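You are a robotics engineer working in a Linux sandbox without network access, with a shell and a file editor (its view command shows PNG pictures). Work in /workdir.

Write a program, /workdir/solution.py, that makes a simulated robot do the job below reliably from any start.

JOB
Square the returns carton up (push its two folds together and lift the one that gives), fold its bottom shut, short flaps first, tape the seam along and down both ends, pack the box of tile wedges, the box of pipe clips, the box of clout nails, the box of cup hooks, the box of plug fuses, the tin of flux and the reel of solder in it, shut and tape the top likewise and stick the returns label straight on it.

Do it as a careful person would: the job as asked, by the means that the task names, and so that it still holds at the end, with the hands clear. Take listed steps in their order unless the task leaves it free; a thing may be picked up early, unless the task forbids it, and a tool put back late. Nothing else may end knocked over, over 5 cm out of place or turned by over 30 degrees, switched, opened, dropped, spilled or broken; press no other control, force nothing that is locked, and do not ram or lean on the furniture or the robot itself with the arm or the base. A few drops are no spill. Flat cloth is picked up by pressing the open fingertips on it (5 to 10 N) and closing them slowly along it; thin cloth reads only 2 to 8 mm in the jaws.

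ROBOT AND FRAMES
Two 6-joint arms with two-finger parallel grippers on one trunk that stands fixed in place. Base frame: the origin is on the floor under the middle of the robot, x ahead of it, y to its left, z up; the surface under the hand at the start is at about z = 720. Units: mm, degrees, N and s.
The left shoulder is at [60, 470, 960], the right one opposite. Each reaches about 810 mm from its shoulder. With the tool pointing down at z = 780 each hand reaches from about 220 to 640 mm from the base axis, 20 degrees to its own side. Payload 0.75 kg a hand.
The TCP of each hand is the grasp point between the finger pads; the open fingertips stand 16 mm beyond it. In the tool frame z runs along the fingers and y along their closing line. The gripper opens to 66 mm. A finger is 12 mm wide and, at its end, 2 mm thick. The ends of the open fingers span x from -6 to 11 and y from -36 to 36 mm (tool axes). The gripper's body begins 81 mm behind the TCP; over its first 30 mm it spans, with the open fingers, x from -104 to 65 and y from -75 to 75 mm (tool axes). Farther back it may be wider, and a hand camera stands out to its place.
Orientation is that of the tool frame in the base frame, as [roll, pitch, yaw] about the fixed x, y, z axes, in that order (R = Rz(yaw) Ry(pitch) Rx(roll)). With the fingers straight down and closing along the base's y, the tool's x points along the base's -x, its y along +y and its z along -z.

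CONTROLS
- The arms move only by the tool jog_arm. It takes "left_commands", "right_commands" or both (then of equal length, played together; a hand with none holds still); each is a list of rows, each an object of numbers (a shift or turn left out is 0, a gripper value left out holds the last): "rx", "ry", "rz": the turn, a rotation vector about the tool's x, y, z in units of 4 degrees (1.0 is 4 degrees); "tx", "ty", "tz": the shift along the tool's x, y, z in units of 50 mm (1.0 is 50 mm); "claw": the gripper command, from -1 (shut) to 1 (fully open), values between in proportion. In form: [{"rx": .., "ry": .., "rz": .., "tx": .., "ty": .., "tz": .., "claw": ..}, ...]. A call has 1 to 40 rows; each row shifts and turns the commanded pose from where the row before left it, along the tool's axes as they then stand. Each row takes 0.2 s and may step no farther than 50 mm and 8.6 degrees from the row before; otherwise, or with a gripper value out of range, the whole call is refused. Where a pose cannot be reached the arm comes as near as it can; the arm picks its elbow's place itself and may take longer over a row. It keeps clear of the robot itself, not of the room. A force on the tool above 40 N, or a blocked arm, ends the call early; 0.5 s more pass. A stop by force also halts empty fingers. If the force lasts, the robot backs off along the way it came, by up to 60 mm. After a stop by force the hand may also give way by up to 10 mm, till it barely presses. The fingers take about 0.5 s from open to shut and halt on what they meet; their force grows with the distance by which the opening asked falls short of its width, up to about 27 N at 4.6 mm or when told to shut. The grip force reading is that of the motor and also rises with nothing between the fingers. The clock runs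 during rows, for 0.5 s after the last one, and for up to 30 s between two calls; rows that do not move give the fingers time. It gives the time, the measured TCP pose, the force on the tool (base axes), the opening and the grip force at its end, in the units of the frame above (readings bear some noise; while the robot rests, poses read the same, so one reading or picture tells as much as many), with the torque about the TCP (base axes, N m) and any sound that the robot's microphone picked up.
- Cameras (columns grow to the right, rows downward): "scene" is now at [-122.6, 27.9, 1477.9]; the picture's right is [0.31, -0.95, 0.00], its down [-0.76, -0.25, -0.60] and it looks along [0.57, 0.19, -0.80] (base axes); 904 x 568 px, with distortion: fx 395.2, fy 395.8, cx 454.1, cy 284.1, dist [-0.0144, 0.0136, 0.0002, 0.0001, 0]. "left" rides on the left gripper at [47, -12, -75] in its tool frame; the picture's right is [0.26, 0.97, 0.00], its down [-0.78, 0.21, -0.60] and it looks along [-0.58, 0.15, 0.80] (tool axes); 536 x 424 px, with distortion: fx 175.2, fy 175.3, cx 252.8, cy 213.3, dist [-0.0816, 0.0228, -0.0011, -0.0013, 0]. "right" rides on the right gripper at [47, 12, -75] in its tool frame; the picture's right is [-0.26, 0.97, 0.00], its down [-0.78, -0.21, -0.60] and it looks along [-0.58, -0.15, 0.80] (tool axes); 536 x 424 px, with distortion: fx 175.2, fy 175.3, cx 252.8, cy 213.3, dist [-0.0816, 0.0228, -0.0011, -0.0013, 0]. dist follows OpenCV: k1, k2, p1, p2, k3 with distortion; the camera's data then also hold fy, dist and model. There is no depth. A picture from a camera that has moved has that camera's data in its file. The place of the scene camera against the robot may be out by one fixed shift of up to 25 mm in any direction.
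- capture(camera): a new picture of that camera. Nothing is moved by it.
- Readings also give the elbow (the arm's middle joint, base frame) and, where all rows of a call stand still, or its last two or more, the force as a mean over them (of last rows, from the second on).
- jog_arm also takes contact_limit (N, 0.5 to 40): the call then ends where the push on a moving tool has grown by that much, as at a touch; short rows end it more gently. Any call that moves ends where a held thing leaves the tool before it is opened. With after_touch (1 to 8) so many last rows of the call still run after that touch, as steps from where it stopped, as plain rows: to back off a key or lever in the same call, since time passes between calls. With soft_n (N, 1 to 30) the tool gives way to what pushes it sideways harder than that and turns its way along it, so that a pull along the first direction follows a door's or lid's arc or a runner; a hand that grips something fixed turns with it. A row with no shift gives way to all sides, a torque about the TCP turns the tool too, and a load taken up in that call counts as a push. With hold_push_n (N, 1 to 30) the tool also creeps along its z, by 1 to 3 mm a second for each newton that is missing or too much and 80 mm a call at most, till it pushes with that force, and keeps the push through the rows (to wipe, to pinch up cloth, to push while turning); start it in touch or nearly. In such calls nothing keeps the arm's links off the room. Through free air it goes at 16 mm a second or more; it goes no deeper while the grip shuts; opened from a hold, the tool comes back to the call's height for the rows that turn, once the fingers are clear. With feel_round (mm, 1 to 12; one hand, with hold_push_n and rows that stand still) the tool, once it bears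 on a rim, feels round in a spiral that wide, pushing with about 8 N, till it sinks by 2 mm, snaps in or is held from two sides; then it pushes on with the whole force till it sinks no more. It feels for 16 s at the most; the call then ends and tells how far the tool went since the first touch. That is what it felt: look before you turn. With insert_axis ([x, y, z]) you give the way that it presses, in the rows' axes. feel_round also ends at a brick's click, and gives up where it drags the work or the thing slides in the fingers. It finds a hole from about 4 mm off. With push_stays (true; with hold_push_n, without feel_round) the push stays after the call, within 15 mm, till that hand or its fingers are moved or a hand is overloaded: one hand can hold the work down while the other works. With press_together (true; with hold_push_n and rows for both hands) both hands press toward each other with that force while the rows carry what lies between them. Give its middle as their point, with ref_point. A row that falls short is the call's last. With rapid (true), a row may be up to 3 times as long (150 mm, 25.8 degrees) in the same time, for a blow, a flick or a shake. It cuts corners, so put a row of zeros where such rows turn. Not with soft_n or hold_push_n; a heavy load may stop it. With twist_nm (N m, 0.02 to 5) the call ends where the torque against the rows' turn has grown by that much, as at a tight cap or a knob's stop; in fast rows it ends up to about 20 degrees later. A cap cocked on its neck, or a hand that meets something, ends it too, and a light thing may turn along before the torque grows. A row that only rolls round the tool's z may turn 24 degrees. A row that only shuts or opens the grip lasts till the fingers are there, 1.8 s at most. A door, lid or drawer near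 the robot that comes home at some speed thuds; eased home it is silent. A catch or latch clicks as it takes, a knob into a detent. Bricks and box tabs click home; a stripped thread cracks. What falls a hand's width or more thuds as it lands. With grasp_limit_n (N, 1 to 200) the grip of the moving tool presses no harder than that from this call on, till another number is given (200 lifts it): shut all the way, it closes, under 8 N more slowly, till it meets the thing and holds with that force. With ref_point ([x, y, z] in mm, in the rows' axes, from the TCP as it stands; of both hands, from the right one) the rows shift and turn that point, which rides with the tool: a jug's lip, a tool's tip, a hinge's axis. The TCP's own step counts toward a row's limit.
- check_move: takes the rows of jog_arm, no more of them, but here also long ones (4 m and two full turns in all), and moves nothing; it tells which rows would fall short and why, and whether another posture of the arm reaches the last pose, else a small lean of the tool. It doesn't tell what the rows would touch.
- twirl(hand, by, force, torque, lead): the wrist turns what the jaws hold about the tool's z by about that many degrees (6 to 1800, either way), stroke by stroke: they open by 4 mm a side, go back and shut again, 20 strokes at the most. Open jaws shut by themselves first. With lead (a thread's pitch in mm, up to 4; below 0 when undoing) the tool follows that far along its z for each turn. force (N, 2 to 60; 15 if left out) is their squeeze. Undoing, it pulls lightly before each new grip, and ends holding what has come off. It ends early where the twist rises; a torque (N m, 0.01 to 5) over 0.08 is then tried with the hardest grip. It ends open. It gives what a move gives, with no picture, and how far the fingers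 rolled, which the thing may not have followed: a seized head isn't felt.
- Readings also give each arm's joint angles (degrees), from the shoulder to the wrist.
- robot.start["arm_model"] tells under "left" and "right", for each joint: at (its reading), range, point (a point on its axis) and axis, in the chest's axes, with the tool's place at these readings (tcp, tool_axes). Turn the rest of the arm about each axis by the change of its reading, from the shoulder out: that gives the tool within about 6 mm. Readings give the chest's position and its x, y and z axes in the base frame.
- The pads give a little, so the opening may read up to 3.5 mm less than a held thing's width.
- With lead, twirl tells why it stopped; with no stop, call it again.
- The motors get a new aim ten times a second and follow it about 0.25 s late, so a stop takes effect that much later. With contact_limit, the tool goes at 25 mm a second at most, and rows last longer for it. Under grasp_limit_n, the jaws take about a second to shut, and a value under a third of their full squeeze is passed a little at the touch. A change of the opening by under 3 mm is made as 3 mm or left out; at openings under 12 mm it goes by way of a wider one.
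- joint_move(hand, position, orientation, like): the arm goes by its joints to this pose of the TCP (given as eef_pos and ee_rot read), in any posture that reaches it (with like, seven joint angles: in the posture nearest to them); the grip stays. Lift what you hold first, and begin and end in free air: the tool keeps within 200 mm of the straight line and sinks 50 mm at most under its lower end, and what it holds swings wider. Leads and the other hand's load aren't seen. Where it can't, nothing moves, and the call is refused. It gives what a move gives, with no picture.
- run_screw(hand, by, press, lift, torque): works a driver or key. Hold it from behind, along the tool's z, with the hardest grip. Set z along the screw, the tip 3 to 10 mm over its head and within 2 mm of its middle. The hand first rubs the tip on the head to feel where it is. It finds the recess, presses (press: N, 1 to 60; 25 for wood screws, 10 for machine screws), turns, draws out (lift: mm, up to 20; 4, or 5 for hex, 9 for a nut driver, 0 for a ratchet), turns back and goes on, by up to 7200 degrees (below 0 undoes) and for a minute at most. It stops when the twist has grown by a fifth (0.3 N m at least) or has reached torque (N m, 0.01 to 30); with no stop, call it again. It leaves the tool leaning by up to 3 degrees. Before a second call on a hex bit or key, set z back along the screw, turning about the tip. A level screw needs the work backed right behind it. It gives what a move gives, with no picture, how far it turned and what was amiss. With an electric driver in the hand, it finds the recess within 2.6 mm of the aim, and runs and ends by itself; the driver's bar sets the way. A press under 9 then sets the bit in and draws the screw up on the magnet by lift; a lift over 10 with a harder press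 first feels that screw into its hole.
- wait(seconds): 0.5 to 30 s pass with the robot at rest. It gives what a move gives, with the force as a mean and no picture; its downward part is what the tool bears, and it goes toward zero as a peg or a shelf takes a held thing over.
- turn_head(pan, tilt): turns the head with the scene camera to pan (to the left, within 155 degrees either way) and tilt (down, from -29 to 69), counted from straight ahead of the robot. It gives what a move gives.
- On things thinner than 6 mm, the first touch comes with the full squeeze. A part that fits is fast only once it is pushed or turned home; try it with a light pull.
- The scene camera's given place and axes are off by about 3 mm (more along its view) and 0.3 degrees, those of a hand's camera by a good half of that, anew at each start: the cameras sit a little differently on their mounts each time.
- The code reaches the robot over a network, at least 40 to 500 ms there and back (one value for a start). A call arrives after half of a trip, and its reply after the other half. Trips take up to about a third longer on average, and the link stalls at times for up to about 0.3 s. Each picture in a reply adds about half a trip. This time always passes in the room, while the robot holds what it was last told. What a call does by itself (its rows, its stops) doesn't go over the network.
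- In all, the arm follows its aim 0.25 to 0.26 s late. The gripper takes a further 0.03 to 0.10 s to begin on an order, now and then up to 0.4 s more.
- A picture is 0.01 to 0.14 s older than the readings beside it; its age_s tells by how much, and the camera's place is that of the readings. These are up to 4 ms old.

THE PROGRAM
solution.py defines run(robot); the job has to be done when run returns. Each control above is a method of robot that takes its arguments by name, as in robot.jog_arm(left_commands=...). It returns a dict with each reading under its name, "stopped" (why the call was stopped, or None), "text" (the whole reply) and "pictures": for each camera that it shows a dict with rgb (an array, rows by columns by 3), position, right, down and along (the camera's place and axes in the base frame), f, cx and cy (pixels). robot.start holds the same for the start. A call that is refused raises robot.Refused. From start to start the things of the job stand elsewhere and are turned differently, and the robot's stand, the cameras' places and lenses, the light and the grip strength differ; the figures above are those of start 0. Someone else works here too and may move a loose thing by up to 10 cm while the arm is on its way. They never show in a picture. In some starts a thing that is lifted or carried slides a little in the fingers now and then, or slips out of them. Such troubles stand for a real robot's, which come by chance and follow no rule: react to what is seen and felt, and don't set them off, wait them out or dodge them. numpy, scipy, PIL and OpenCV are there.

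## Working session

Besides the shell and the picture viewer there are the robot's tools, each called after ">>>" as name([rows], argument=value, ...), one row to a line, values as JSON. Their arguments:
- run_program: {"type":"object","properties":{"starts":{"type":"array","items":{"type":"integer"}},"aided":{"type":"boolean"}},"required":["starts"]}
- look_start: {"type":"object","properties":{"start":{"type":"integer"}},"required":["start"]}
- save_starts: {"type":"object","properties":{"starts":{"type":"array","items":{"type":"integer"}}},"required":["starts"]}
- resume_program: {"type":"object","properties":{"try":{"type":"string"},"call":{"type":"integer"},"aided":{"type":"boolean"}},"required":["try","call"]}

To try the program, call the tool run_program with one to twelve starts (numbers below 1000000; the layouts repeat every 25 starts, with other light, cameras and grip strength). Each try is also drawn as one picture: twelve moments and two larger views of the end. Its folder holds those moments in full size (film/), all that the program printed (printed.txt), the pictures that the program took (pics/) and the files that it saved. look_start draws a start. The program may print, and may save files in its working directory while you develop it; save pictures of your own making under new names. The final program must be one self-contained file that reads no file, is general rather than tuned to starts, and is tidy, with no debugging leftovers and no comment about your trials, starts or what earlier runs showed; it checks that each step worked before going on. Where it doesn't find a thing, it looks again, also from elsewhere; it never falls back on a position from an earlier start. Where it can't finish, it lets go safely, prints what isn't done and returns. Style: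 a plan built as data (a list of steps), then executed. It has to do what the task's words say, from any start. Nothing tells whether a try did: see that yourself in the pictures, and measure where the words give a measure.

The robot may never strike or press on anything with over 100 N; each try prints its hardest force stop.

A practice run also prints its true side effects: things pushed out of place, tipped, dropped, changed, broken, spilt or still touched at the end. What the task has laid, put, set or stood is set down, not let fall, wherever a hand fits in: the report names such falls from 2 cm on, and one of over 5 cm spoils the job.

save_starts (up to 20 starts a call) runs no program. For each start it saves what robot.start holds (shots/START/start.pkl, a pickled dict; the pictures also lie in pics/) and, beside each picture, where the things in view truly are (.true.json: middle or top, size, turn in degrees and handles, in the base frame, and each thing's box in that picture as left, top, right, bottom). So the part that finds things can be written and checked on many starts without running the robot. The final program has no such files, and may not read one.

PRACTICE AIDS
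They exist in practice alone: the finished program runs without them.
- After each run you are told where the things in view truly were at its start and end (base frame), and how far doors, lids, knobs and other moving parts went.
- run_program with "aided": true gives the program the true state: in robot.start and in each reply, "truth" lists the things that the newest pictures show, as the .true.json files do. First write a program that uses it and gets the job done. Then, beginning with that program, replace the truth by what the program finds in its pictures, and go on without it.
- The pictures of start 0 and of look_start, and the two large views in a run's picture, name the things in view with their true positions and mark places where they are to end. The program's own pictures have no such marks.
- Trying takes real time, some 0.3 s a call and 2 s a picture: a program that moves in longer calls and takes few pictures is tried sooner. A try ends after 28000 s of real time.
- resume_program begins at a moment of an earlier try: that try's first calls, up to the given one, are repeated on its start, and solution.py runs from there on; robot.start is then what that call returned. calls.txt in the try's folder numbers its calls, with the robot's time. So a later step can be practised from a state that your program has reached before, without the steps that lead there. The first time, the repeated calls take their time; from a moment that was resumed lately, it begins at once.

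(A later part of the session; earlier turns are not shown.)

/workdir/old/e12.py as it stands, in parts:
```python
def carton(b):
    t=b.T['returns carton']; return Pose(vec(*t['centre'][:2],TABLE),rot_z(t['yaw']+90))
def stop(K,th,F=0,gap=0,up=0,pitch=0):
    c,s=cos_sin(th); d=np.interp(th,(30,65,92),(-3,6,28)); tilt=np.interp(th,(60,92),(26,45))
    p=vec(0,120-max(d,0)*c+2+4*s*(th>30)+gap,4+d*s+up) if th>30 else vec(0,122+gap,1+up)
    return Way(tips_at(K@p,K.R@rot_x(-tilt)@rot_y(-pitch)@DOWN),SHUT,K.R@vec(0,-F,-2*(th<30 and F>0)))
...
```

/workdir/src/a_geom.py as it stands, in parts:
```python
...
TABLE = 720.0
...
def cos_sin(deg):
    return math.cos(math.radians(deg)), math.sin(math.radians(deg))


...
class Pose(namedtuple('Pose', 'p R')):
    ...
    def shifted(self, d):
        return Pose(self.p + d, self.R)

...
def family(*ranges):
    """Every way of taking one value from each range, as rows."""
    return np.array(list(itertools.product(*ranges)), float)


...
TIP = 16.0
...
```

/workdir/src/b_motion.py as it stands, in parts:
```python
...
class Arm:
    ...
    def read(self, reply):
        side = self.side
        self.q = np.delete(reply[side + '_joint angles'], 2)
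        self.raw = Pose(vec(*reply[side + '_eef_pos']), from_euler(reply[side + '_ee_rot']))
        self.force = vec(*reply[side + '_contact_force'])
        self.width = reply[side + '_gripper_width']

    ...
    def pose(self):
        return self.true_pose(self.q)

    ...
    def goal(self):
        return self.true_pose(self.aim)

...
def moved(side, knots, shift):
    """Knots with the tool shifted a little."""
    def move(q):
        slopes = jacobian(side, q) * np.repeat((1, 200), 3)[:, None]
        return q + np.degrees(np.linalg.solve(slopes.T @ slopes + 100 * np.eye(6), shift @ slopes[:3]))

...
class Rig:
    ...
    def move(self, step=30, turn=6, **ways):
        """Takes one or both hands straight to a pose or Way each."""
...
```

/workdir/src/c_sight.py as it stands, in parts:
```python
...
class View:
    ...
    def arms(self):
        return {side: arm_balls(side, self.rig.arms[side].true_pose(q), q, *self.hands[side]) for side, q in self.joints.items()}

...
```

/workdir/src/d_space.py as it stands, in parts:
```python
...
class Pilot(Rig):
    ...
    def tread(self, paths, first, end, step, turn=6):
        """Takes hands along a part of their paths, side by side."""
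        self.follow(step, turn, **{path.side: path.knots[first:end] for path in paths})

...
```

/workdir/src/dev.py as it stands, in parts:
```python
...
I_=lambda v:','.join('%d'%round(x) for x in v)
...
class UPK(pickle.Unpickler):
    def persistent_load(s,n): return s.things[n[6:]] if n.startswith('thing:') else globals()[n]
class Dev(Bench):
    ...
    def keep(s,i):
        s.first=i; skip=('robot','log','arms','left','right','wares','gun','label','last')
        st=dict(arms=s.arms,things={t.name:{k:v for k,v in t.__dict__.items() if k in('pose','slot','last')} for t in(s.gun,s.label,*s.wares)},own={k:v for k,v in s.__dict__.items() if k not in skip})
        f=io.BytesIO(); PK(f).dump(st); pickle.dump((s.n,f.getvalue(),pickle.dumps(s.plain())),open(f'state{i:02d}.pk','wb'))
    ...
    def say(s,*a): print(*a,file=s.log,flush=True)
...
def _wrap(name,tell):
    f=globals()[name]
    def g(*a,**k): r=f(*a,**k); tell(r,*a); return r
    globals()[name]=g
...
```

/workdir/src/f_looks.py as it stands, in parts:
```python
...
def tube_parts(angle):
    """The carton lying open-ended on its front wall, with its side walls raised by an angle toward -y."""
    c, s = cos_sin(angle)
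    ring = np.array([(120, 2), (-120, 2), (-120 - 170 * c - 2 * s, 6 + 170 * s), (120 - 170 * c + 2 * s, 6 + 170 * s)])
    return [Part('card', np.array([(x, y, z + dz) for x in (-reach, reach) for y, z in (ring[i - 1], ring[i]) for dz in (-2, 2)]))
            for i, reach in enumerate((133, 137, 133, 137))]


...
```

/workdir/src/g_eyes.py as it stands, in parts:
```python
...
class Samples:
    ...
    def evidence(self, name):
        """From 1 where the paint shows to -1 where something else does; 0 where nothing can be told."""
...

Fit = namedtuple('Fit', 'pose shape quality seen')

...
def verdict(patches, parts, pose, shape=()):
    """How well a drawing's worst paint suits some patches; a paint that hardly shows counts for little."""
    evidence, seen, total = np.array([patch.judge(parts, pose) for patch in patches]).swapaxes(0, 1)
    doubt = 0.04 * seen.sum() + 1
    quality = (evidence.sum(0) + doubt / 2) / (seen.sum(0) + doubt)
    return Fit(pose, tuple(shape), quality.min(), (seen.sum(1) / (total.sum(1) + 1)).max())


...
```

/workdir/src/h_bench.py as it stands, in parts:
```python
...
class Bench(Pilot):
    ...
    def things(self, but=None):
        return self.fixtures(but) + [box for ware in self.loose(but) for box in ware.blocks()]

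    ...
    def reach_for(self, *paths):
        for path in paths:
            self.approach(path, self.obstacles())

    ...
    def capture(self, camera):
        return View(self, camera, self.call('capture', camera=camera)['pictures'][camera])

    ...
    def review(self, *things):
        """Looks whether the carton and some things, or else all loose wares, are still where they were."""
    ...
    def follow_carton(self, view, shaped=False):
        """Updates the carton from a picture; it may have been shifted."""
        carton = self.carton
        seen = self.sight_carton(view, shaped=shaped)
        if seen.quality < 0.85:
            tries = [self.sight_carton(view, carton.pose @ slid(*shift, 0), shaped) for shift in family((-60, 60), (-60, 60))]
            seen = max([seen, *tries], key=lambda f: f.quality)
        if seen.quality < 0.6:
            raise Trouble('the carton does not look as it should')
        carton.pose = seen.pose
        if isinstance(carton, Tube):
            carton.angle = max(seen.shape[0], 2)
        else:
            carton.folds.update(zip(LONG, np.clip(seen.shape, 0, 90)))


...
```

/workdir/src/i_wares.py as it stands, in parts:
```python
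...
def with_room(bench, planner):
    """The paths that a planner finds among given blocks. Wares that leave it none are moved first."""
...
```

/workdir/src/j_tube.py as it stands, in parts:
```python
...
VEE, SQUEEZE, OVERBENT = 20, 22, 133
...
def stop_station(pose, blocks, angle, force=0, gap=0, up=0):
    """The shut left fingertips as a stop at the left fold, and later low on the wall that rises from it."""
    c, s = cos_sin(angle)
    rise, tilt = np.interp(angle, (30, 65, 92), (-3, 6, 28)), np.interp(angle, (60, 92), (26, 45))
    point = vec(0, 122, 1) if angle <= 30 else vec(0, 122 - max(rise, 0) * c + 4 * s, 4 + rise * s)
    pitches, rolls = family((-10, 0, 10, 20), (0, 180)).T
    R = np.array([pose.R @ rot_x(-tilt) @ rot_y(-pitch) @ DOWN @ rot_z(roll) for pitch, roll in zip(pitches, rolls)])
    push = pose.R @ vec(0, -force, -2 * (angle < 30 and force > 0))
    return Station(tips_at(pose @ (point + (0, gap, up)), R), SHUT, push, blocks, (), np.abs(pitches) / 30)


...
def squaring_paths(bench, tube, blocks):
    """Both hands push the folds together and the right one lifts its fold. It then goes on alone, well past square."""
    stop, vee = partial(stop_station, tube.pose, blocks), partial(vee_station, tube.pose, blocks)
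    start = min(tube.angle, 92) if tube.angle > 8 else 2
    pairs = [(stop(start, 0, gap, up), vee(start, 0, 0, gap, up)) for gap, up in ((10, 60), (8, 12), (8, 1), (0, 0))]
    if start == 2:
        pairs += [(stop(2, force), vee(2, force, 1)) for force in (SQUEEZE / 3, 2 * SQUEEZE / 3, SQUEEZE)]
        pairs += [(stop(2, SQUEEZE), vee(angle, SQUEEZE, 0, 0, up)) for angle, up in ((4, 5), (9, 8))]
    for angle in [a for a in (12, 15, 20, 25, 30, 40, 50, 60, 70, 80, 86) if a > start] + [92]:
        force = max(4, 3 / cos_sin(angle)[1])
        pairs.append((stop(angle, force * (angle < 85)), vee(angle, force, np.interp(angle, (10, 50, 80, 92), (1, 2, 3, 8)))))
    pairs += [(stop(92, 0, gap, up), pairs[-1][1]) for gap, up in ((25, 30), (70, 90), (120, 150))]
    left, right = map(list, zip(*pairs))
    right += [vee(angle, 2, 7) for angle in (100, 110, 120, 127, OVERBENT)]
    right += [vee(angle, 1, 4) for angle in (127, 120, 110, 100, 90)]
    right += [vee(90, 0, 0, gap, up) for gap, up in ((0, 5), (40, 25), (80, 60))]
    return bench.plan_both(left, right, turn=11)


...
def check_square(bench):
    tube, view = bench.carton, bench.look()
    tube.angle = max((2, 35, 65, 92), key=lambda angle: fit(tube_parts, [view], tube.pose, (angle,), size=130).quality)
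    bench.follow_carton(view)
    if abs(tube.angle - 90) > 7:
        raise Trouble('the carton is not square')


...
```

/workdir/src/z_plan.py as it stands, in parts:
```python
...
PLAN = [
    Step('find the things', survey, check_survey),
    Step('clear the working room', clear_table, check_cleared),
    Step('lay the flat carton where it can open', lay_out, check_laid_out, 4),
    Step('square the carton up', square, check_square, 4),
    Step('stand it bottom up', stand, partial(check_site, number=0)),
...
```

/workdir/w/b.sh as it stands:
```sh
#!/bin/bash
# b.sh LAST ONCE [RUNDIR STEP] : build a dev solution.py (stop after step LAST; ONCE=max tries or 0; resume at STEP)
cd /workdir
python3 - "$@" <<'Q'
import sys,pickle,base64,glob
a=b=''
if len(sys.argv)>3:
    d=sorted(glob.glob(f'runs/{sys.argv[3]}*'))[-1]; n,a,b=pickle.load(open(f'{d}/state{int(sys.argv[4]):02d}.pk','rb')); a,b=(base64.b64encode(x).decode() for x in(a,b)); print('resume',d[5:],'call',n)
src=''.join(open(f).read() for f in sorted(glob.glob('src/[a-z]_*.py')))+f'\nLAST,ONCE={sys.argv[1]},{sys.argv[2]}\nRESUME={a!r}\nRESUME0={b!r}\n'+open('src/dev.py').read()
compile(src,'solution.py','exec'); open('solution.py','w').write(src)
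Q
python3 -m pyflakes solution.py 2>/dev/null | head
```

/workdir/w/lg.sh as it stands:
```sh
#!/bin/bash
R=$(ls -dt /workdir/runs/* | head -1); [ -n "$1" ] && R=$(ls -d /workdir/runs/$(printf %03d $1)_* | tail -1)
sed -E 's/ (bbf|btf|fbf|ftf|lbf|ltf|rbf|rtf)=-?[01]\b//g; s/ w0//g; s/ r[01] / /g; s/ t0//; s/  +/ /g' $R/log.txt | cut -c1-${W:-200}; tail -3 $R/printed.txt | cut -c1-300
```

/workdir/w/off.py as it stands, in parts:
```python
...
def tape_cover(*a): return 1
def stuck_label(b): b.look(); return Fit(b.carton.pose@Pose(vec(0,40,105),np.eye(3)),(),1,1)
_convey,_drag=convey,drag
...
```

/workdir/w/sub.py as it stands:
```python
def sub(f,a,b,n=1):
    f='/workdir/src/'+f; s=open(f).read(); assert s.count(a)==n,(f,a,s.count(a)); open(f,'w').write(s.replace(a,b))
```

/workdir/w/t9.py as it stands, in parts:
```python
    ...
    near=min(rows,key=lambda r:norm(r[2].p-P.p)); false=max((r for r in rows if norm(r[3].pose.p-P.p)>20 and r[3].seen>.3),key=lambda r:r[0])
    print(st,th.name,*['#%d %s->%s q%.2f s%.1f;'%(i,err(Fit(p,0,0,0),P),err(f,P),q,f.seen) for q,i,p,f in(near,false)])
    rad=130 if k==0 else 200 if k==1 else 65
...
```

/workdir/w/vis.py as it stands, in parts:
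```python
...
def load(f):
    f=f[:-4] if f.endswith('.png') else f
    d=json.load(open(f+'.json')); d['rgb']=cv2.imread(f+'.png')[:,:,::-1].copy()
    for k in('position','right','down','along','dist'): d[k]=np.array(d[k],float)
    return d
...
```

```bash
cd /workdir; cat old/e12.py; W=150 w/lg.sh 28 | head -30; ls runs/055_start7/film; sed -n 88,95p runs/055_start7/calls.txt
```

```text
def carton(b):
    t=b.T['returns carton']; return Pose(vec(*t['centre'][:2],TABLE),rot_z(t['yaw']+90))
def stop(K,th,F=0,gap=0,up=0,pitch=0):
    c,s=cos_sin(th); d=np.interp(th,(30,65,92),(-3,6,28)); tilt=np.interp(th,(60,92),(26,45))
    p=vec(0,120-max(d,0)*c+2+4*s*(th>30)+gap,4+d*s+up) if th>30 else vec(0,122+gap,1+up)
    return Way(tips_at(K@p,K.R@rot_x(-tilt)@rot_y(-pitch)@DOWN),SHUT,K.R@vec(0,-F,-2*(th<30 and F>0)))
def vee(K,th,Fy=0,Fz=0,gap=0,up=0,pitch=0,tau=20):
    c,s=cos_sin(th); top=11+170*s; lap=min(66*cos_sin(tau)[1],top-1)
    y=-120-170*c-3.5*s+lap*min(c/s,cos_sin(tau+5)[1]/cos_sin(tau+5)[0])*min(1,th/9)**2
    R=K.R@rot_x(tau)@rot_y(-pitch)@DOWN
    return Way(tips_at(K@(0,y-gap,top-lap+up)+33*R[:,1],R),OPEN,K.R@vec(0,Fy,-Fz))
def experiment(b):
    b.jump('left',Pose(vec(330,350,950),DOWN)); b.jump('right',Pose(vec(330,-450,950),DOWN))
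    b.call('turn_head',pan=-10,tilt=50); b.grip(left=SHUT); b.see()
    b.T.setdefault('returns carton',dict(centre=[390,-75,722],yaw=-90,seen=0))
    K=carton(b); b.move(left=stop(K,2,0,10,60),right=vee(K,2,0,0,10,60))
    b.move(step=10,left=[stop(K,2,0,8,12),stop(K,2,0,8,1)],right=[vee(K,2,0,0,8,12),vee(K,2,0,0,8,1)])
    b.move(step=5,left=[stop(K,2),stop(K,2,22)],right=[vee(K,2),vee(K,2,22,1)])
    b.move(step=4,left=[stop(K,2,22)],right=[vee(K,4,22,0,0,5),vee(K,9,22,0,0,8)]); b.see()
    f=lambda t:max(4,3/cos_sin(t)[1]); g=lambda t:np.interp(t,(10,50,80,92,110),(1,2,3,8,8))
    for ths in((12,15,20,25,30,40,50),(60,70,80,86,92)):
        b.move(step=10,turn=3,left=[stop(K,t,f(t)*(t<85)) for t in ths],right=[vee(K,t,f(t),g(t),pitch=t/6) for t in ths]); b.see()
    b.move(step=15,left=[stop(K,92,0,25,30),stop(K,92,0,120,150)]); b.see()
    b.move(left=Pose(vec(330,350,950),DOWN))
    for hold in(10,0):
        b.move(step=10,right=[vee(K,t,2,7,pitch=15) for t in(92,100,110,120,127,133)]); b.see()
        if hold: b.call('wait',seconds=hold); b.see()
        b.move(step=10,right=[vee(K,t,1,4,pitch=15) for t in(127,120,110,100,90,80)]+[vee(K,t,0,0,5,5,pitch=15) for t in(70,60)]); b.see()
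1 jump L 330,350,950 e 0,0,0 F 3,-1,0 w66
2 jump R 330,-450,950 e 0,0,0 F 3,0,0 w66
4 grip L 329,350,949 e -1,0,-1 F 3,-2,1
 [5s] C 390,-75,722 y-90 bw=178
6 L 388,65,797 e -2,1,2 F -2,2,2 R 391,-350,807 e 1,-1,0 F -2,0,2 w66
7 L 389,61,736 e -1,-1,0 F -2,3,2 R 392,-346,748 e 2,1,0 F 0,0,2 w66
8 L 390,53,735 e 0,-1,-1 F -4,24,3 R 390,-338,747 e 0,1,0 F -2,-22,4 w66
9 L 391,53,735 e 1,-1,-1 F -3,24,4 R 391,-336,768 e 1,-9,-1 F -1,-24,-3 w66
 [10s] C 391,-77,722 y-90 bw=171 lw=9
11 L 390,58,735 e 0,2,-5 F 1,2,-6 R 385,-271,864 e -3,0,-1 F 0,-2,-2 w66
 [12s] C 388,-74,722 y-90 bw=129 lw=51
13 L 391,69,755 e 1,6,-8 F 3,-1,-6 R 386,-164,907 e 0,4,3 F -1,-4,11 w66
 [14s] C 390,-66,734 y-90 t6 bw=84 lw=96 rw=96
15 L 390,183,914 e 0,0,1 F 2,-1,-2
 [16s] C 389,-66,722 y-90 bw=90 lw=90 rw=90
17 L 333,351,949 e 3,1,-1 F 4,-1,-2
18 R 380,-76,853 e -6,1,-6 F -5,-4,7 w66
 [19s] C 387,-80,722 y-90 bw=45 rw=135
 [21s] C 388,-78,722 y-90 bw=45 rw=135
22 R 389,-253,891 e 3,-1,5 F 0,0,6 w66
 [23s] C 392,-77,722 y-89 bw=110
24 R 380,-77,854 e -6,0,-5 F -4,-4,6 w66
 [25s] C 387,-80,722 y-89 bw=45 rw=135
26 R 389,-253,892 e 3,-1,5 F 1,0,4 w66
 [27s] C 389,-79,722 y-88 bw=110
00_0s.png
01_16s.png
02_40s.png
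03_60s.png
04_86s.png
05_106s.png
06_140s.png
07_188s.png
08_212s.png
09_232s.png
10_234s.png
11_267s.png
88 239.0 s jog_arm
89 241.4 s jog_arm
90 242.5 s jog_arm
91 245.3 s jog_arm
92 248.9 s jog_arm
93 254.2 s jog_arm
94 257.2 s jog_arm
95 260.6 s jog_arm
```

```bash
cd /workdir; sed -i "s|+open('src/dev.py').read()$|+open('src/dev.py').read()+(open(os.environ['EXP']).read() if os.environ.get('EXP') else '')|; s|import sys,pickle,base64,glob|import sys,pickle,base64,glob,os|; /pyflakes/d" w/b.sh; mkdir -p x; cat > x/a.py <<'P'

def square(bench):
    left, right = paths = squaring_paths(bench, bench.carton, bench.things())
    bench.say(I_(left.knots[3].q),I_(right.knots[3].q),left.picks,right.picks)
    bench.reach_for(*paths)
    bench.tread(paths, 1, 3, 8)
    for k in range(3,11):
        try: bench.tread(paths, k, k+1, 4)
        finally: bench.capture('scene')
        if k in(3,6,8): bench.capture('right')
PLAN[3]=PLAN[3]._replace(act=square,check=lambda b:0)
P
EXP=x/a.py w/b.sh 3 1 055 3
```

```text
resume 055_start7 call 85
```

>>> resume_program(try="055_start7", call=85, aided=true)

```text
start 7: the program ran to its end; ended at 270 s after 27 calls; force stops 0; side effects: none; picture: runs/056_start7/film.png
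truly, at the start (base frame, mm): returns carton middle [390.0, -75.0, 722.0], turned -90.0 degrees; box of tile wedges middle [391.0, 173.0, 738.0], turned -16.0 degrees; returns carton inside top [345.0, -75.0, 808.0], turned -90.0 degrees; box of pipe clips middle [247.0, 144.0, 737.0], turned -10.0 degrees; box of clout nails middle [556.0, 247.0, 736.0], turned 45.0 degrees; box of cup hooks middle [244.0, 295.0, 734.0], turned -54.0 degrees; box of plug fuses middle [572.0, -89.0, 731.0], turned -177.0 degrees; tin of flux middle [621.0, 72.0, 737.0], turned -66.0 degrees; reel of solder middle [452.0, 312.0, 734.0], turned -78.0 degrees; returns label middle [615.0, -395.0, 795.0], turned -90.0 degrees; returns carton front bottom flap middle [296.0, -75.0, 722.0], turned to 0.0 degrees (shut 90.0, open 0.0); returns carton left bottom flap middle [300.0, -40.0, 729.0], turned to 0.0 degrees (shut 90.0, open 0.0); returns carton left wall middle [390.0, -40.0, 729.0], turned to 2.0 degrees (shut 90.0, open 0.0); returns carton back bottom flap middle [296.0, -245.0, 732.0], turned to 0.0 degrees (shut 90.0, open 0.0); returns carton back wall middle [390.0, -245.0, 732.0], turned to 178.0 degrees (shut 90.0, open 0.0); returns carton left top flap middle [480.0, -40.0, 729.0], turned to 0.0 degrees (shut 90.0, open 0.0)
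truly, at the end (base frame, mm): returns carton middle [388.0, -82.0, 722.0], turned -88.0 degrees; box of tile wedges middle [391.0, 173.0, 738.0], turned -16.0 degrees; returns carton inside top [343.0, -84.0, 808.0], turned -88.0 degrees; box of pipe clips middle [363.0, 275.0, 737.0], turned -34.0 degrees; box of clout nails middle [556.0, 247.0, 736.0], turned 45.0 degrees; box of cup hooks middle [244.0, 295.0, 734.0], turned -54.0 degrees; box of plug fuses middle [305.0, -460.0, 731.0], turned -178.0 degrees; tin of flux middle [621.0, 72.0, 737.0], turned -66.0 degrees; reel of solder middle [452.0, 312.0, 734.0], turned -78.0 degrees; returns label middle [615.0, -395.0, 795.0], turned -90.0 degrees; red tape gun middle [424.0, -523.0, 749.0], turned 5.0 degrees; returns carton back bottom flap middle [301.0, -256.0, 732.0], turned to 0.1 degrees (shut 90.0, open 0.0); returns carton back wall middle [395.0, -252.0, 732.0], turned to 178.0 degrees (shut 90.0, open 0.0); returns carton back top flap middle [489.0, -248.0, 732.0], turned to 0.1 degrees (shut 90.0, open 0.0)
truly, parts that move: returns carton front bottom flap turns from 90 (shut) to 0 (open) degrees: 0 at the start, 0 to 0 on the way, 0 at the end; returns carton left bottom flap turns from 90 (shut) to 0 (open) degrees: 0 at the start, 0 to 0 on the way, 0 at the end; returns carton left wall turns from 90 (shut) to 0 (open) degrees: 2 at the start, 2 to 2 on the way, 2 at the end; returns carton back bottom flap turns from 90 (shut) to 0 (open) degrees: 0 at the start, 0 to 0.1 on the way, 0.1 at the end; returns carton back wall turns from 90 (shut) to 0 (open) degrees: 178 at the start, 178 to 178 on the way, 178 at the end; returns carton left top flap turns from 90 (shut) to 0 (open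) degrees: 0 at the start, 0 to 0 on the way, 0 at the end; returns carton back top flap turns from 90 (shut) to 0 (open) degrees: 0 at the start, 0 to 0.1 on the way, 0.1 at the end; returns carton front top flap turns from 90 (shut) to 0 (open) degrees: 0 at the start, 0 to 0 on the way, 0 at the end
square the carton up: stopped in row 6 (right hand): the arm was blocked; the commanded pose is now the measured one
FAILED at 3
```

```bash
cd /workdir; w/lg.sh; python3 - <<'P'
exec(open('/workdir/w/lib.py').read())
for f in sorted(glob.glob('runs/055_start7/c0*_scene.pkl'))[-1:]:
    print([np.round(c,1).tolist() for c in pickle.load(open(f,'rb'))['cal']])
P
```

```text
== 3 square the carton up n=85 t=230 cpu=1
44,44,92,40,28,19 9,28,123,43,31,-28 [np.int64(2), np.int64(2), np.int64(2), np.int64(2), np.int64(2), np.int64(2), np.int64(2), np.int64(2), np.int64(2), np.int64(2), np.int64(2), np.int64(2), np.int
86 travel L 383,62,793 e -3,-1,-2 F -3,3,2 w56
87 grip L 385,60,793 e -1,-3,-2 F -2,2,1
88 travel R 394,-348,807 e 1,2,0 F 0,1,2 w48
89 grip R 395,-348,806 e 2,2,-1 F 1,0,1 w66
90 square L 385,62,736 e -1,0,0 F -3,2,2 R 392,-347,747 e -1,1,-1 F -1,-1,3 w66
91 square L 387,54,734 e 1,1,-1 F -3,4,2 R 394,-346,747 e 1,-6,0 r2 F -6,-5,9 w66
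 [92s] C 390,-75,722 y-90 bw=178 lw=2
 [93r]
94 square L 376,45,734 e -10,-9,-1 F -2,3,2 R 394,-346,747 e 1,-6,0 r2 F -4,-10,14 w66
 [95s] C 384,-84,722 y-87 bw=178 lw=2
96 square L 377,45,735 e -9,-8,-1 r2 F -2,12,2 R 394,-344,748 e 1,-4,0 F -4,-17,8 w66
 [97s] C 385,-83,722 y-87 bw=178 lw=2
98 square L 377,45,734 e -9,-8,-1 r2 F 0,19,1 R 393,-344,748 e 0,-4,0 F -5,-25,8 w66
 [99s] C 386,-83,722 y-87 bw=178 lw=2
 [100r]
101 square L 378,46,734 e -8,-7,-1 r2 F -2,21,5 R 392,-344,748 e -1,-6,-5 F 0,-24,-4 w66
 [102s] C 386,-83,722 y-88 bw=178 lw=2
 TROUBLE stopped in row 6 (right hand): the arm was blocked; the commanded pose is now the measured one
103 square L 380,47,735 e 0,0,0 F 1,1,-2 R 397,-343,764 e 0,0,0 F 1,-1,1 w66
 [104s] C 389,-82,727 y-87 t2 bw=178 lw=2
!! square the carton up: stopped in row 6 (right hand): the arm was blocked; the commanded pose is now the measured one
105 back_out R 391,-349,807 e -2,1,0 F 2,0,-3 w66
106 back_out L 388,60,805 e 3,-3,9 F 3,-4,-2
107 travel L 304,474,1056 e -4,0,5 F 2,0,2
109 travel R 313,-473,1057 e 1,1,4 F 1,-1,-1 w66
!! FAILED at 3
111 back_out R 314,-475,1057 e 2,-1,4 F 3,1,1 w66
112 back_out L 304,476,1053 e -3,2,1 F 0,0,2
square the carton up: stopped in row 6 (right hand): the arm was blocked; the commanded pose is now the measured one
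FAILED at 3
[[0.8, 0.2, -0.2, -2.8, 2.1, -3.1], [0.2, -2.5, -1.7], [1.0, 1.1, -2.1, 0.0, 0.2, 0.1], [1.0, 0.5, 0.1, -3.2, 0.6, 2.3], [-0.1, 2.5, 4.0], [2.0, 1.4, 0.6, -0.1, 0.1, 0.0], [-12.1, -3.5, -14.0], [0.1, 0.5, 0.1, -0.2, -0.2, 0.1]]
```

```bash
cd /workdir; python3 - <<'P'
exec(open('/workdir/w/sub.py').read())
sub('j_tube.py',"""    pairs = [(stop(start, 0, gap, up), vee(start, 0, 0, gap, up)) for gap, up in ((10, 60), (8, 12), (8, 1), (0, 0))]
    if start == 2:
        pairs += [(stop(2, force), vee(2, force, 1)) for force in (SQUEEZE / 3, 2 * SQUEEZE / 3, SQUEEZE)]
""","""    pairs = [(stop(start, 0, gap, up), vee(start, 0, 0, gap, up))
             for gap, up in ((10, 60), (9, 12), (9, -6 * (start == 2)), (9, 3), (0, 2))]
    if start == 2:
        pairs += [(stop(2, force), vee(2, force, up=2)) for force in (SQUEEZE / 3, 2 * SQUEEZE / 3, SQUEEZE)]
""")
sub('j_tube.py',"vee(angle, SQUEEZE, 0, 0, up)) for angle, up in ((4, 5), (9, 8))]","vee(angle, SQUEEZE, up=up)) for angle, up in ((4, 7), (8, 10))]")
sub('j_tube.py',"-2 * (angle < 30 and force > 0)","-3 * (angle < 30 and force > 0)")
sub('j_tube.py','''def square(bench):
    bench.review()
    left, right = paths = with_room(bench, lambda blocks: squaring_paths(bench, bench.carton, blocks))
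    bench.reach_for(*paths)
    bench.tread(paths, 1, 4, 8)
    bench.tread(paths, 4, 9, 4)
    bench.tread(paths, 9, len(left.knots), 10, 3)
''','''def feel_table(bench, path):
    """Corrects an arm's height, and its path, by where its fingertips have met the table."""
    arm = bench.arms[path.side]
    half = arm.width / 2 + 2
    error = np.clip((arm.pose @ family((-6, 11), (-half, half), (TIP,)))[:, 2].min() - TABLE, -6, 6)
    arm.base[2] -= error
    path.knots[:] = moved(path.side, path.knots, error * Z)


def square(bench):
    bench.review()
    left, right = paths = with_room(bench, lambda blocks: squaring_paths(bench, bench.carton, blocks))
    bench.reach_for(*paths)
    bench.tread(paths, 1, 3, 8)
    for path in paths if bench.carton.angle <= 8 else ():
        feel_table(bench, path)
    bench.tread(paths, 3, 10, 4)
    bench.tread(paths, 10, len(left.knots), 10, 3)
''')
P
cat >> src/dev.py <<'P'
_wrap('feel_table',lambda r,b,p:b.say('   felt',p.side,np.round(b.arms[p.side].base,1)))
P
w/b.sh 99 1 055 3
```

```text
resume 055_start7 call 85
```

>>> resume_program(try="055_start7", call=85, aided=true)

```text
start 7: the program ran to its end; ended at 290 s after 19 calls; force stops 0; side effects: none; picture: runs/057_start7/film.png
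truly, at the start (base frame, mm): returns carton middle [390.0, -75.0, 722.0], turned -90.0 degrees; box of tile wedges middle [391.0, 173.0, 738.0], turned -16.0 degrees; returns carton inside top [345.0, -75.0, 808.0], turned -90.0 degrees; box of pipe clips middle [247.0, 144.0, 737.0], turned -10.0 degrees; box of clout nails middle [556.0, 247.0, 736.0], turned 45.0 degrees; box of cup hooks middle [244.0, 295.0, 734.0], turned -54.0 degrees; box of plug fuses middle [572.0, -89.0, 731.0], turned -177.0 degrees; tin of flux middle [621.0, 72.0, 737.0], turned -66.0 degrees; reel of solder middle [452.0, 312.0, 734.0], turned -78.0 degrees; returns label middle [615.0, -395.0, 795.0], turned -90.0 degrees; returns carton front bottom flap middle [296.0, -75.0, 722.0], turned to 0.0 degrees (shut 90.0, open 0.0); returns carton left bottom flap middle [300.0, -40.0, 729.0], turned to 0.0 degrees (shut 90.0, open 0.0); returns carton left wall middle [390.0, -40.0, 729.0], turned to 2.0 degrees (shut 90.0, open 0.0); returns carton back bottom flap middle [296.0, -245.0, 732.0], turned to 0.0 degrees (shut 90.0, open 0.0); returns carton back wall middle [390.0, -245.0, 732.0], turned to 178.0 degrees (shut 90.0, open 0.0); returns carton left top flap middle [480.0, -40.0, 729.0], turned to 0.0 degrees (shut 90.0, open 0.0)
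truly, at the end (base frame, mm): returns carton middle [384.0, -82.0, 722.0], turned -90.0 degrees; box of tile wedges middle [394.0, 181.0, 738.0], turned -15.0 degrees; box of pipe clips middle [363.0, 275.0, 737.0], turned -34.0 degrees; box of clout nails middle [556.0, 247.0, 736.0], turned 45.0 degrees; box of cup hooks middle [244.0, 295.0, 734.0], turned -54.0 degrees; box of plug fuses middle [305.0, -460.0, 731.0], turned -178.0 degrees; tin of flux middle [621.0, 72.0, 737.0], turned -66.0 degrees; reel of solder middle [452.0, 312.0, 734.0], turned -78.0 degrees; returns label middle [615.0, -395.0, 795.0], turned -90.0 degrees; red tape gun middle [424.0, -523.0, 749.0], turned 5.0 degrees; returns carton right bottom flap middle [293.0, -199.0, 808.0], turned to -0.0 degrees (shut 90.0, open 0.0); returns carton right wall middle [383.0, -199.0, 809.0], turned to 93.0 degrees (shut 90.0, open 0.0); returns carton right top flap middle [473.0, -200.0, 808.0], turned to -0.0 degrees (shut 90.0, open 0.0); returns carton back bottom flap middle [290.0, -72.0, 895.0], turned to 0.0 degrees (shut 90.0, open 0.0); returns carton back wall middle [384.0, -73.0, 895.0], turned to 87.0 degrees (shut 90.0, open 0.0)
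truly, parts that move: returns carton front bottom flap turns from 90 (shut) to 0 (open) degrees: 0 at the start, 0 to 0.1 on the way, 0.1 at the end; returns carton left bottom flap turns from 90 (shut) to 0 (open) degrees: 0 at the start, 0 to 0 on the way, -0 at the end; returns carton left wall turns from 90 (shut) to 0 (open) degrees: 2 at the start, 2 to 135 on the way, 93 at the end; returns carton back bottom flap turns from 90 (shut) to 0 (open) degrees: 0 at the start, 0 to 0 on the way, 0 at the end; returns carton back wall turns from 90 (shut) to 0 (open) degrees: 178 at the start, 45 to 178 on the way, 87 at the end; returns carton left top flap turns from 90 (shut) to 0 (open) degrees: 0 at the start, 0 to 0 on the way, -0 at the end; returns carton right bottom flap turns from 90 (shut) to 0 (open) degrees: -0 at the start, -0 to -0 on the way, -0 at the end; returns carton back top flap turns from 90 (shut) to 0 (open) degrees: 0 at the start, 0 to 0 on the way, 0 at the end
square the carton up: the carton is not square
FAILED at 3
```

```bash
cd /workdir; w/lg.sh | grep -v travel
```

```text
== 3 square the carton up n=85 t=230 cpu=1
 [86s] C 390,-75,722 y-90 bw=178
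 carton 388,-76,1 -> 389,-76,1 -2 q0.92
88 grip L 385,60,794 e -1,-3,-1 F -2,1,1
90 grip R 394,-348,806 e 1,2,-1 F 1,0,1 w66
91 square L 385,61,732 e -1,-1,2 F -2,2,3 R 393,-349,747 e 0,0,6 F -14,-6,32 w65
 felt left [ 0.2 -2.5 2. ]
 felt right [-0.1 2.5 4. ]
92 square L 384,51,738 e -3,-2,3 F -4,26,7 R 393,-337,768 e 0,-6,-1 F -1,-23,-3 w66
94 square L 383,180,914 e -1,-2,1 F 4,-1,-2 R 384,-165,904 e -2,3,0 F -2,-3,6 w66
95 square R 380,-77,854 e -5,1,-5 F -4,-4,5 w66
97 square R 388,-253,962 e 0,0,-2 F 2,2,-1 w66
 [100s] C 384,-82,722 y-90 bw=87 rw=93
 carton 389,-76,1 -> 478,-58,-10 -54 q0.90
!! square the carton up: the carton is not square
101 back_out R 311,-476,1054 e -1,-1,0 F 0,0,-1 w66
102 back_out L 307,473,1056 e 0,-1,1 F 1,0,-2
!! FAILED at 3
103 back_out R 311,-476,1055 e -1,-1,1 F 0,0,-1 w66
104 back_out L 307,473,1056 e 0,-1,1 F 0,-1,-2
square the carton up: the carton is not square
FAILED at 3
```

```bash
cd /workdir; python3 - <<'P'
exec(open('/workdir/w/sub.py').read())
sub('j_tube.py',"((10, 60), (9, 12), (9, -6 * (start == 2)), (9, 3), (0, 2))]","((10, 60), (9, 12), (9, 4), (0, 2))]")
sub('j_tube.py','''    """Corrects an arm's height, and its path, by where its fingertips have met the table."""
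    arm = bench.arms[path.side]
''','''    """Lowers a hand till it sinks no more, and corrects the arm's height and its path by where that is."""
    arm = bench.arms[path.side]
    for _ in range(6):
        height = arm.pose.p[2]
        bench.move(**{path.side: arm.goal.shifted(-2.5 * Z)})
        if arm.pose.p[2] > height - 0.7 and arm.pose.p[2] > arm.goal.p[2] + 2:
            break
''')
sub('j_tube.py',"""    bench.tread(paths, 3, 10, 4)
    bench.tread(paths, 10, len(left.knots), 10, 3)""","""    bench.tread(paths, 2, 9, 4)
    bench.tread(paths, 9, len(left.knots), 10, 3)""")
sub('j_tube.py',"(angle,), size=130).quality)","(angle,), size=130).weight)")
sub('f_looks.py',"""    c, s = cos_sin(angle)
    ring""","""    c, s = cos_sin(abs(angle))
    ring""")
sub('h_bench.py',"max(seen.shape[0], 2)","max(abs(seen.shape[0]), 2)")
sub('h_bench.py',"seen = max([seen, *tries], key=lambda f: f.quality)","seen = max([seen, *tries], key=lambda f: f.weight)")
sub('g_eyes.py',"'pose shape quality seen')","'pose shape quality seen weight')")
sub('g_eyes.py',"""    return Fit(pose, tuple(shape), quality.min(), (seen.sum(1) / (total.sum(1) + 1)).max())""","""    return Fit(pose, tuple(shape), quality.min(), (seen.sum(1) / (total.sum(1) + 1)).max(),
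               evidence.sum(1) @ [patch.scale ** -2 for patch in patches])""")
P
sed -i 's/,(),1,1)/,(),1,1,1)/' w/off.py; sed -i 's/Fit(p,0,0,0)/Fit(p,0,0,0,0)/' w/t9.py; w/b.sh 99 1 055 3
```

```text
resume 055_start7 call 85
```

>>> resume_program(try="055_start7", call=85, aided=true)

```text
start 7: the program crashed; ended at 233 s after 0 calls; force stops 0; side effects: none; picture: runs/058_start7/film.png
truly, at the start (base frame, mm): returns carton middle [390.0, -75.0, 722.0], turned -90.0 degrees; box of tile wedges middle [391.0, 173.0, 738.0], turned -16.0 degrees; returns carton inside top [345.0, -75.0, 808.0], turned -90.0 degrees; box of pipe clips middle [247.0, 144.0, 737.0], turned -10.0 degrees; box of clout nails middle [556.0, 247.0, 736.0], turned 45.0 degrees; box of cup hooks middle [244.0, 295.0, 734.0], turned -54.0 degrees; box of plug fuses middle [572.0, -89.0, 731.0], turned -177.0 degrees; tin of flux middle [621.0, 72.0, 737.0], turned -66.0 degrees; reel of solder middle [452.0, 312.0, 734.0], turned -78.0 degrees; returns label middle [615.0, -395.0, 795.0], turned -90.0 degrees; returns carton front bottom flap middle [296.0, -75.0, 722.0], turned to 0.0 degrees (shut 90.0, open 0.0); returns carton left bottom flap middle [300.0, -40.0, 729.0], turned to 0.0 degrees (shut 90.0, open 0.0); returns carton left wall middle [390.0, -40.0, 729.0], turned to 2.0 degrees (shut 90.0, open 0.0); returns carton back bottom flap middle [296.0, -245.0, 732.0], turned to 0.0 degrees (shut 90.0, open 0.0); returns carton back wall middle [390.0, -245.0, 732.0], turned to 178.0 degrees (shut 90.0, open 0.0); returns carton left top flap middle [480.0, -40.0, 729.0], turned to 0.0 degrees (shut 90.0, open 0.0)
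truly, at the end (base frame, mm): returns carton middle [390.0, -75.0, 722.0], turned -90.0 degrees; box of tile wedges middle [391.0, 173.0, 738.0], turned -16.0 degrees; returns carton inside top [345.0, -75.0, 808.0], turned -90.0 degrees; box of pipe clips middle [363.0, 275.0, 737.0], turned -34.0 degrees; box of clout nails middle [556.0, 247.0, 736.0], turned 45.0 degrees; box of cup hooks middle [244.0, 295.0, 734.0], turned -54.0 degrees; box of plug fuses middle [305.0, -460.0, 731.0], turned -178.0 degrees; tin of flux middle [621.0, 72.0, 737.0], turned -66.0 degrees; reel of solder middle [452.0, 312.0, 734.0], turned -78.0 degrees; returns label middle [615.0, -395.0, 795.0], turned -90.0 degrees; red tape gun middle [424.0, -523.0, 749.0], turned 5.0 degrees; returns carton right bottom flap middle [300.0, -280.0, 725.0], turned to -0.0 degrees (shut 90.0, open 0.0); returns carton back bottom flap middle [296.0, -245.0, 732.0], turned to 0.0 degrees (shut 90.0, open 0.0); returns carton back wall middle [390.0, -245.0, 732.0], turned to 178.0 degrees (shut 90.0, open 0.0); returns carton back top flap middle [484.0, -245.0, 732.0], turned to 0.0 degrees (shut 90.0, open 0.0); label feeder middle [641.0, -395.0, 757.0], turned -90.0 degrees
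truly, parts that move: returns carton front bottom flap turns from 90 (shut) to 0 (open) degrees: 0 at the start, 0 to 0 on the way, 0 at the end; returns carton left bottom flap turns from 90 (shut) to 0 (open) degrees: 0 at the start, 0 to 0 on the way, 0 at the end; returns carton left wall turns from 90 (shut) to 0 (open) degrees: 2 at the start, 2 to 2 on the way, 2 at the end; returns carton back bottom flap turns from 90 (shut) to 0 (open) degrees: 0 at the start, 0 to 0 on the way, 0 at the end; returns carton back wall turns from 90 (shut) to 0 (open) degrees: 178 at the start, 178 to 178 on the way, 178 at the end; returns carton left top flap turns from 90 (shut) to 0 (open) degrees: 0 at the start, 0 to 0 on the way, 0 at the end; returns carton right bottom flap turns from 90 (shut) to 0 (open) degrees: -0 at the start, -0 to -0 on the way, -0 at the end; returns carton back top flap turns from 90 (shut) to 0 (open) degrees: 0 at the start, 0 to 0 on the way, 0 at the end
Traceback (most recent call last):
  File "solution.py", line 2514, in run
    b=Dev(robot); B[:]=[b]; globals()['print']=lambda *a,**k:(__import__('builtins').print(*a,**k),k or b.say('!!',*a))
  File "solution.py", line 2457, in __init__
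    u.things={t.name:t for t in(s.gun,s.label,*s.wares)}; st=u.load()
                                                             ~~~~~~^^
TypeError: Fit.__new__() missing 1 required positional argument: 'weight'
```

```bash
cd /workdir; w/lg.sh | grep -v travel
```

```text
    u.things={t.name:t for t in(s.gun,s.label,*s.wares)}; st=u.load()
                                                             ~~~~~~^^
TypeError: Fit.__new__() missing 1 required positional argument: 'weight'
```

```bash
cd /workdir; python3 - <<'P'
exec(open('/workdir/w/sub.py').read())
sub('dev.py',"'label','last')","'label','last','lastfit')")
sub('dev.py',"def persistent_load(s,n): return","def persistent_load(s,n): return type('F',(),{'__new__':lambda *a:None}) if n=='Fit' else")
P
cat >> w/b.sh <<'P'
python3 - <<'Q'
import os,pickle,runpy
os.chdir('/workdir/w/dry'); G=runpy.run_path('/workdir/solution.py')
class R: start=pickle.load(open('/workdir/shots/7/start.pkl','rb'))
G['Dev'](R)
Q
P
w/b.sh 99 1 055 3
```

```text
resume 055_start7 call 85
```

```bash
cd /workdir; w/b.sh 99 2 055 3
```

```text
resume 055_start7 call 85
```

>>> resume_program(try="055_start7", call=85, aided=true)

```text
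start 7: the program ran to its end; ended at 445 s after 58 calls; force stops 0; side effects: none; picture: runs/059_start7/film.png
truly, at the start (base frame, mm): returns carton middle [390.0, -75.0, 722.0], turned -90.0 degrees; box of tile wedges middle [391.0, 173.0, 738.0], turned -16.0 degrees; returns carton inside top [345.0, -75.0, 808.0], turned -90.0 degrees; box of pipe clips middle [247.0, 144.0, 737.0], turned -10.0 degrees; box of clout nails middle [556.0, 247.0, 736.0], turned 45.0 degrees; box of cup hooks middle [244.0, 295.0, 734.0], turned -54.0 degrees; box of plug fuses middle [572.0, -89.0, 731.0], turned -177.0 degrees; tin of flux middle [621.0, 72.0, 737.0], turned -66.0 degrees; reel of solder middle [452.0, 312.0, 734.0], turned -78.0 degrees; returns label middle [615.0, -395.0, 795.0], turned -90.0 degrees; returns carton front bottom flap middle [296.0, -75.0, 722.0], turned to 0.0 degrees (shut 90.0, open 0.0); returns carton left bottom flap middle [300.0, -40.0, 729.0], turned to 0.0 degrees (shut 90.0, open 0.0); returns carton left wall middle [390.0, -40.0, 729.0], turned to 2.0 degrees (shut 90.0, open 0.0); returns carton back bottom flap middle [296.0, -245.0, 732.0], turned to 0.0 degrees (shut 90.0, open 0.0); returns carton back wall middle [390.0, -245.0, 732.0], turned to 178.0 degrees (shut 90.0, open 0.0); returns carton left top flap middle [480.0, -40.0, 729.0], turned to 0.0 degrees (shut 90.0, open 0.0)
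truly, at the end (base frame, mm): returns carton middle [363.0, -89.0, 856.0], turned 180.0 degrees; box of tile wedges middle [393.0, 181.0, 738.0], turned -16.0 degrees; returns carton inside top [363.0, -176.0, 901.0], turned 180.0 degrees; box of pipe clips middle [363.0, 275.0, 737.0], turned -34.0 degrees; box of clout nails middle [556.0, 247.0, 736.0], turned 45.0 degrees; box of cup hooks middle [244.0, 295.0, 734.0], turned -54.0 degrees; box of plug fuses middle [305.0, -460.0, 731.0], turned -178.0 degrees; tin of flux middle [621.0, 72.0, 737.0], turned -66.0 degrees; reel of solder middle [452.0, 312.0, 734.0], turned -78.0 degrees; returns label middle [615.0, -395.0, 795.0], turned -90.0 degrees; returns carton back bottom flap middle [356.0, -240.0, 944.0], turned to 31.1 degrees (shut 90.0, open 0.0); returns carton back wall middle [356.0, -262.0, 856.0], turned to 92.3 degrees (shut 90.0, open 0.0); red tape gun middle [424.0, -523.0, 749.0], turned 5.0 degrees; returns carton right bottom flap middle [281.0, -177.0, 901.0], turned to 92.4 degrees (shut 90.0, open 0.0); returns carton left bottom flap middle [438.0, -174.0, 902.0], turned to 91.2 degrees (shut 90.0, open 0.0); returns carton back top flap middle [356.0, -262.0, 763.0], turned to 0.8 degrees (shut 90.0, open 0.0)
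truly, parts that move: returns carton front bottom flap turns from 90 (shut) to 0 (open) degrees: 0 at the start, 0 to 4 on the way, 3.9 at the end; returns carton left bottom flap turns from 90 (shut) to 0 (open) degrees: 0 at the start, 0 to 149.6 on the way, 91.2 at the end; returns carton left wall turns from 90 (shut) to 0 (open) degrees: 2 at the start, 2 to 135 on the way, 87.7 at the end; returns carton back bottom flap turns from 90 (shut) to 0 (open) degrees: 0 at the start, -3.7 to 42.4 on the way, 31.1 at the end; returns carton back wall turns from 90 (shut) to 0 (open) degrees: 178 at the start, 45 to 178 on the way, 92.3 at the end; returns carton left top flap turns from 90 (shut) to 0 (open) degrees: 0 at the start, 0 to 0 on the way, -0 at the end; returns carton right bottom flap turns from 90 (shut) to 0 (open) degrees: -0 at the start, -0 to 151.5 on the way, 92.4 at the end; returns carton back top flap turns from 90 (shut) to 0 (open) degrees: 0 at the start, 0 to 0.9 on the way, 0.8 at the end
fold the bottom shut: a long flap has not kept its fold
fold the bottom shut: the left hand finds no room at [ 279. -186.  886.]
FAILED at 5
```

```bash
cd /workdir; w/lg.sh | grep -v 'travel\|feel_t\|back_out' | head -120
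```

```text
== 3 square the carton up n=85 t=230 cpu=1
 [86s] C 390,-75,722 y-90 bw=178
 carton 388,-76,1 -> 387,-75,0 0 q0.91
88 grip L 386,60,794 e 0,-4,-1 F -1,0,0
90 grip R 388,-349,806 e 0,0,-2 F 1,0,2 w66
91 square L 386,62,739 e -1,-1,0 F -1,2,2 R 388,-347,751 e 0,1,0 F 0,-1,2 w66
 felt left [ 0.2 -2.5 1.7]
 felt right [-0.1 2.5 3.9]
99 square L 384,52,735 e -3,-2,0 F -4,24,5 R 388,-336,766 e 0,-6,-3 F -1,-23,-2 w66
101 square L 384,182,912 e -2,-2,-1 F 3,-2,-2 R 383,-162,903 e 0,5,-1 F 1,-2,8 w66
102 square R 379,-73,854 e -4,3,-4 F -4,-4,6 w66
104 square R 384,-252,963 e 0,0,-1 F 4,2,-1 w66
 [107s] C 387,-77,722 y-91 bw=87 rw=93
 carton 387,-75,0 -> 385,-74,-1 92 q0.89
== 4 stand it bottom up n=107 t=292 cpu=2
 [108s] C 387,-77,722 y-91 bw=87 rw=93
 carton 385,-74,-1 -> 383,-76,-1 93 q0.89
110 stand R 262,-64,898 e 1,1,1 F 0,0,1 w66
111 grip R 263,-62,903 e 2,3,6 r2 F -1,0,10 w4
113 stand R 364,-166,1004 e 2,0,-4 F 4,3,-1 w2
114 stand R 362,-167,980 e 1,-1,0 F 0,-2,4 w2
115 grip R 361,-166,977 e 0,0,-3 F -1,-2,0 w30
116 stand R 361,-165,1048 e 0,1,-1 F 1,1,-3 w30
 [118s] C 417,2,856 y165 t90 bw=92
 carton 380,-80,165 -> 389,-82,164 q0.82
 carton 380,-80,165 -> 389,-82,165 q0.82
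 carton 380,-80,165 -> 389,-82,165 q0.82
 carton 380,-80,165 -> 389,-82,165 q0.81
 carton 380,-80,165 -> 390,-82,165 q0.82
== 5 fold the bottom shut n=118 t=322 cpu=4
 [119s] C 417,2,856 y165 t90 bw=92
 carton 390,-82,165 -> 390,-82,165 q0.81
 carton 390,-82,165 -> 390,-83,165 q0.82
 carton 390,-82,165 -> 389,-82,164 q0.82
 carton 390,-82,165 -> 389,-82,165 q0.81
 carton 390,-82,165 -> 390,-82,165 q0.81
122 grip R 544,-130,966 e -1,4,0 F -2,-1,0
123 fold_pair L 301,-60,879 e -4,-1,-4 F 1,6,2 R 477,-105,882 e 2,1,-1 F -9,-3,2
125 fold_pair L 227,-37,966 e -1,0,-2 F 1,-8,0 R 546,-135,966 e 0,-1,-1 F 7,4,1
 [128s] C 415,0,856 y165 t90 bw=92 lbf=99 rbf=100
 carton 389,-82,164 -> 386,-84,165 q0.76
 carton 389,-82,164 -> 387,-84,165 q0.76
 carton 389,-82,164 -> 388,-84,165 q0.76
 carton 389,-82,164 -> 387,-84,165 q0.76
 carton 389,-82,164 -> 386,-84,165 q0.76
131 fold_pair L 393,-40,900 e -6,2,-21 r2 F -1,0,0 R 375,-122,915 e -3,-2,-11 F -1,0,2
133 fold_pair L 423,50,970 e 0,-1,-2 F 6,-3,-2 R 353,-210,980 e -1,3,3 F 3,3,2
 [136s] C 363,-89,856 y180 t90 bbf=31 bw=92 lbf=91 rbf=92
 carton 388,-84,165 -> 354,-175,179 4,63 q0.68
 carton 388,-84,165 -> 348,-180,173 -14,43 q0.68
 carton 388,-84,165 -> 352,-174,179 28,32 q0.70
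 carton 388,-84,165 -> 351,-217,135 91,42 q0.61
 carton 388,-84,165 -> 353,-174,179 51,32 q0.67
!! fold the bottom shut: a long flap has not kept its fold
 [139s] C 363,-89,856 y180 t90 bbf=31 bw=92 lbf=91 rbf=92
 carton 352,-174,179 -> 353,-174,179 29,32 q0.69
 carton 352,-174,179 -> 352,-174,179 5,31 q0.71
 carton 352,-174,179 -> 353,-174,179 28,32 q0.70
 carton 352,-174,179 -> 352,-174,179 30,32 q0.69
 carton 352,-174,179 -> 352,-174,179 57,45 q0.66
!! fold the bottom shut: the left hand finds no room at [ 279. -186. 886.]
!! FAILED at 5
fold the bottom shut: a long flap has not kept its fold
fold the bottom shut: the left hand finds no room at [ 279. -186.  886.]
FAILED at 5
```

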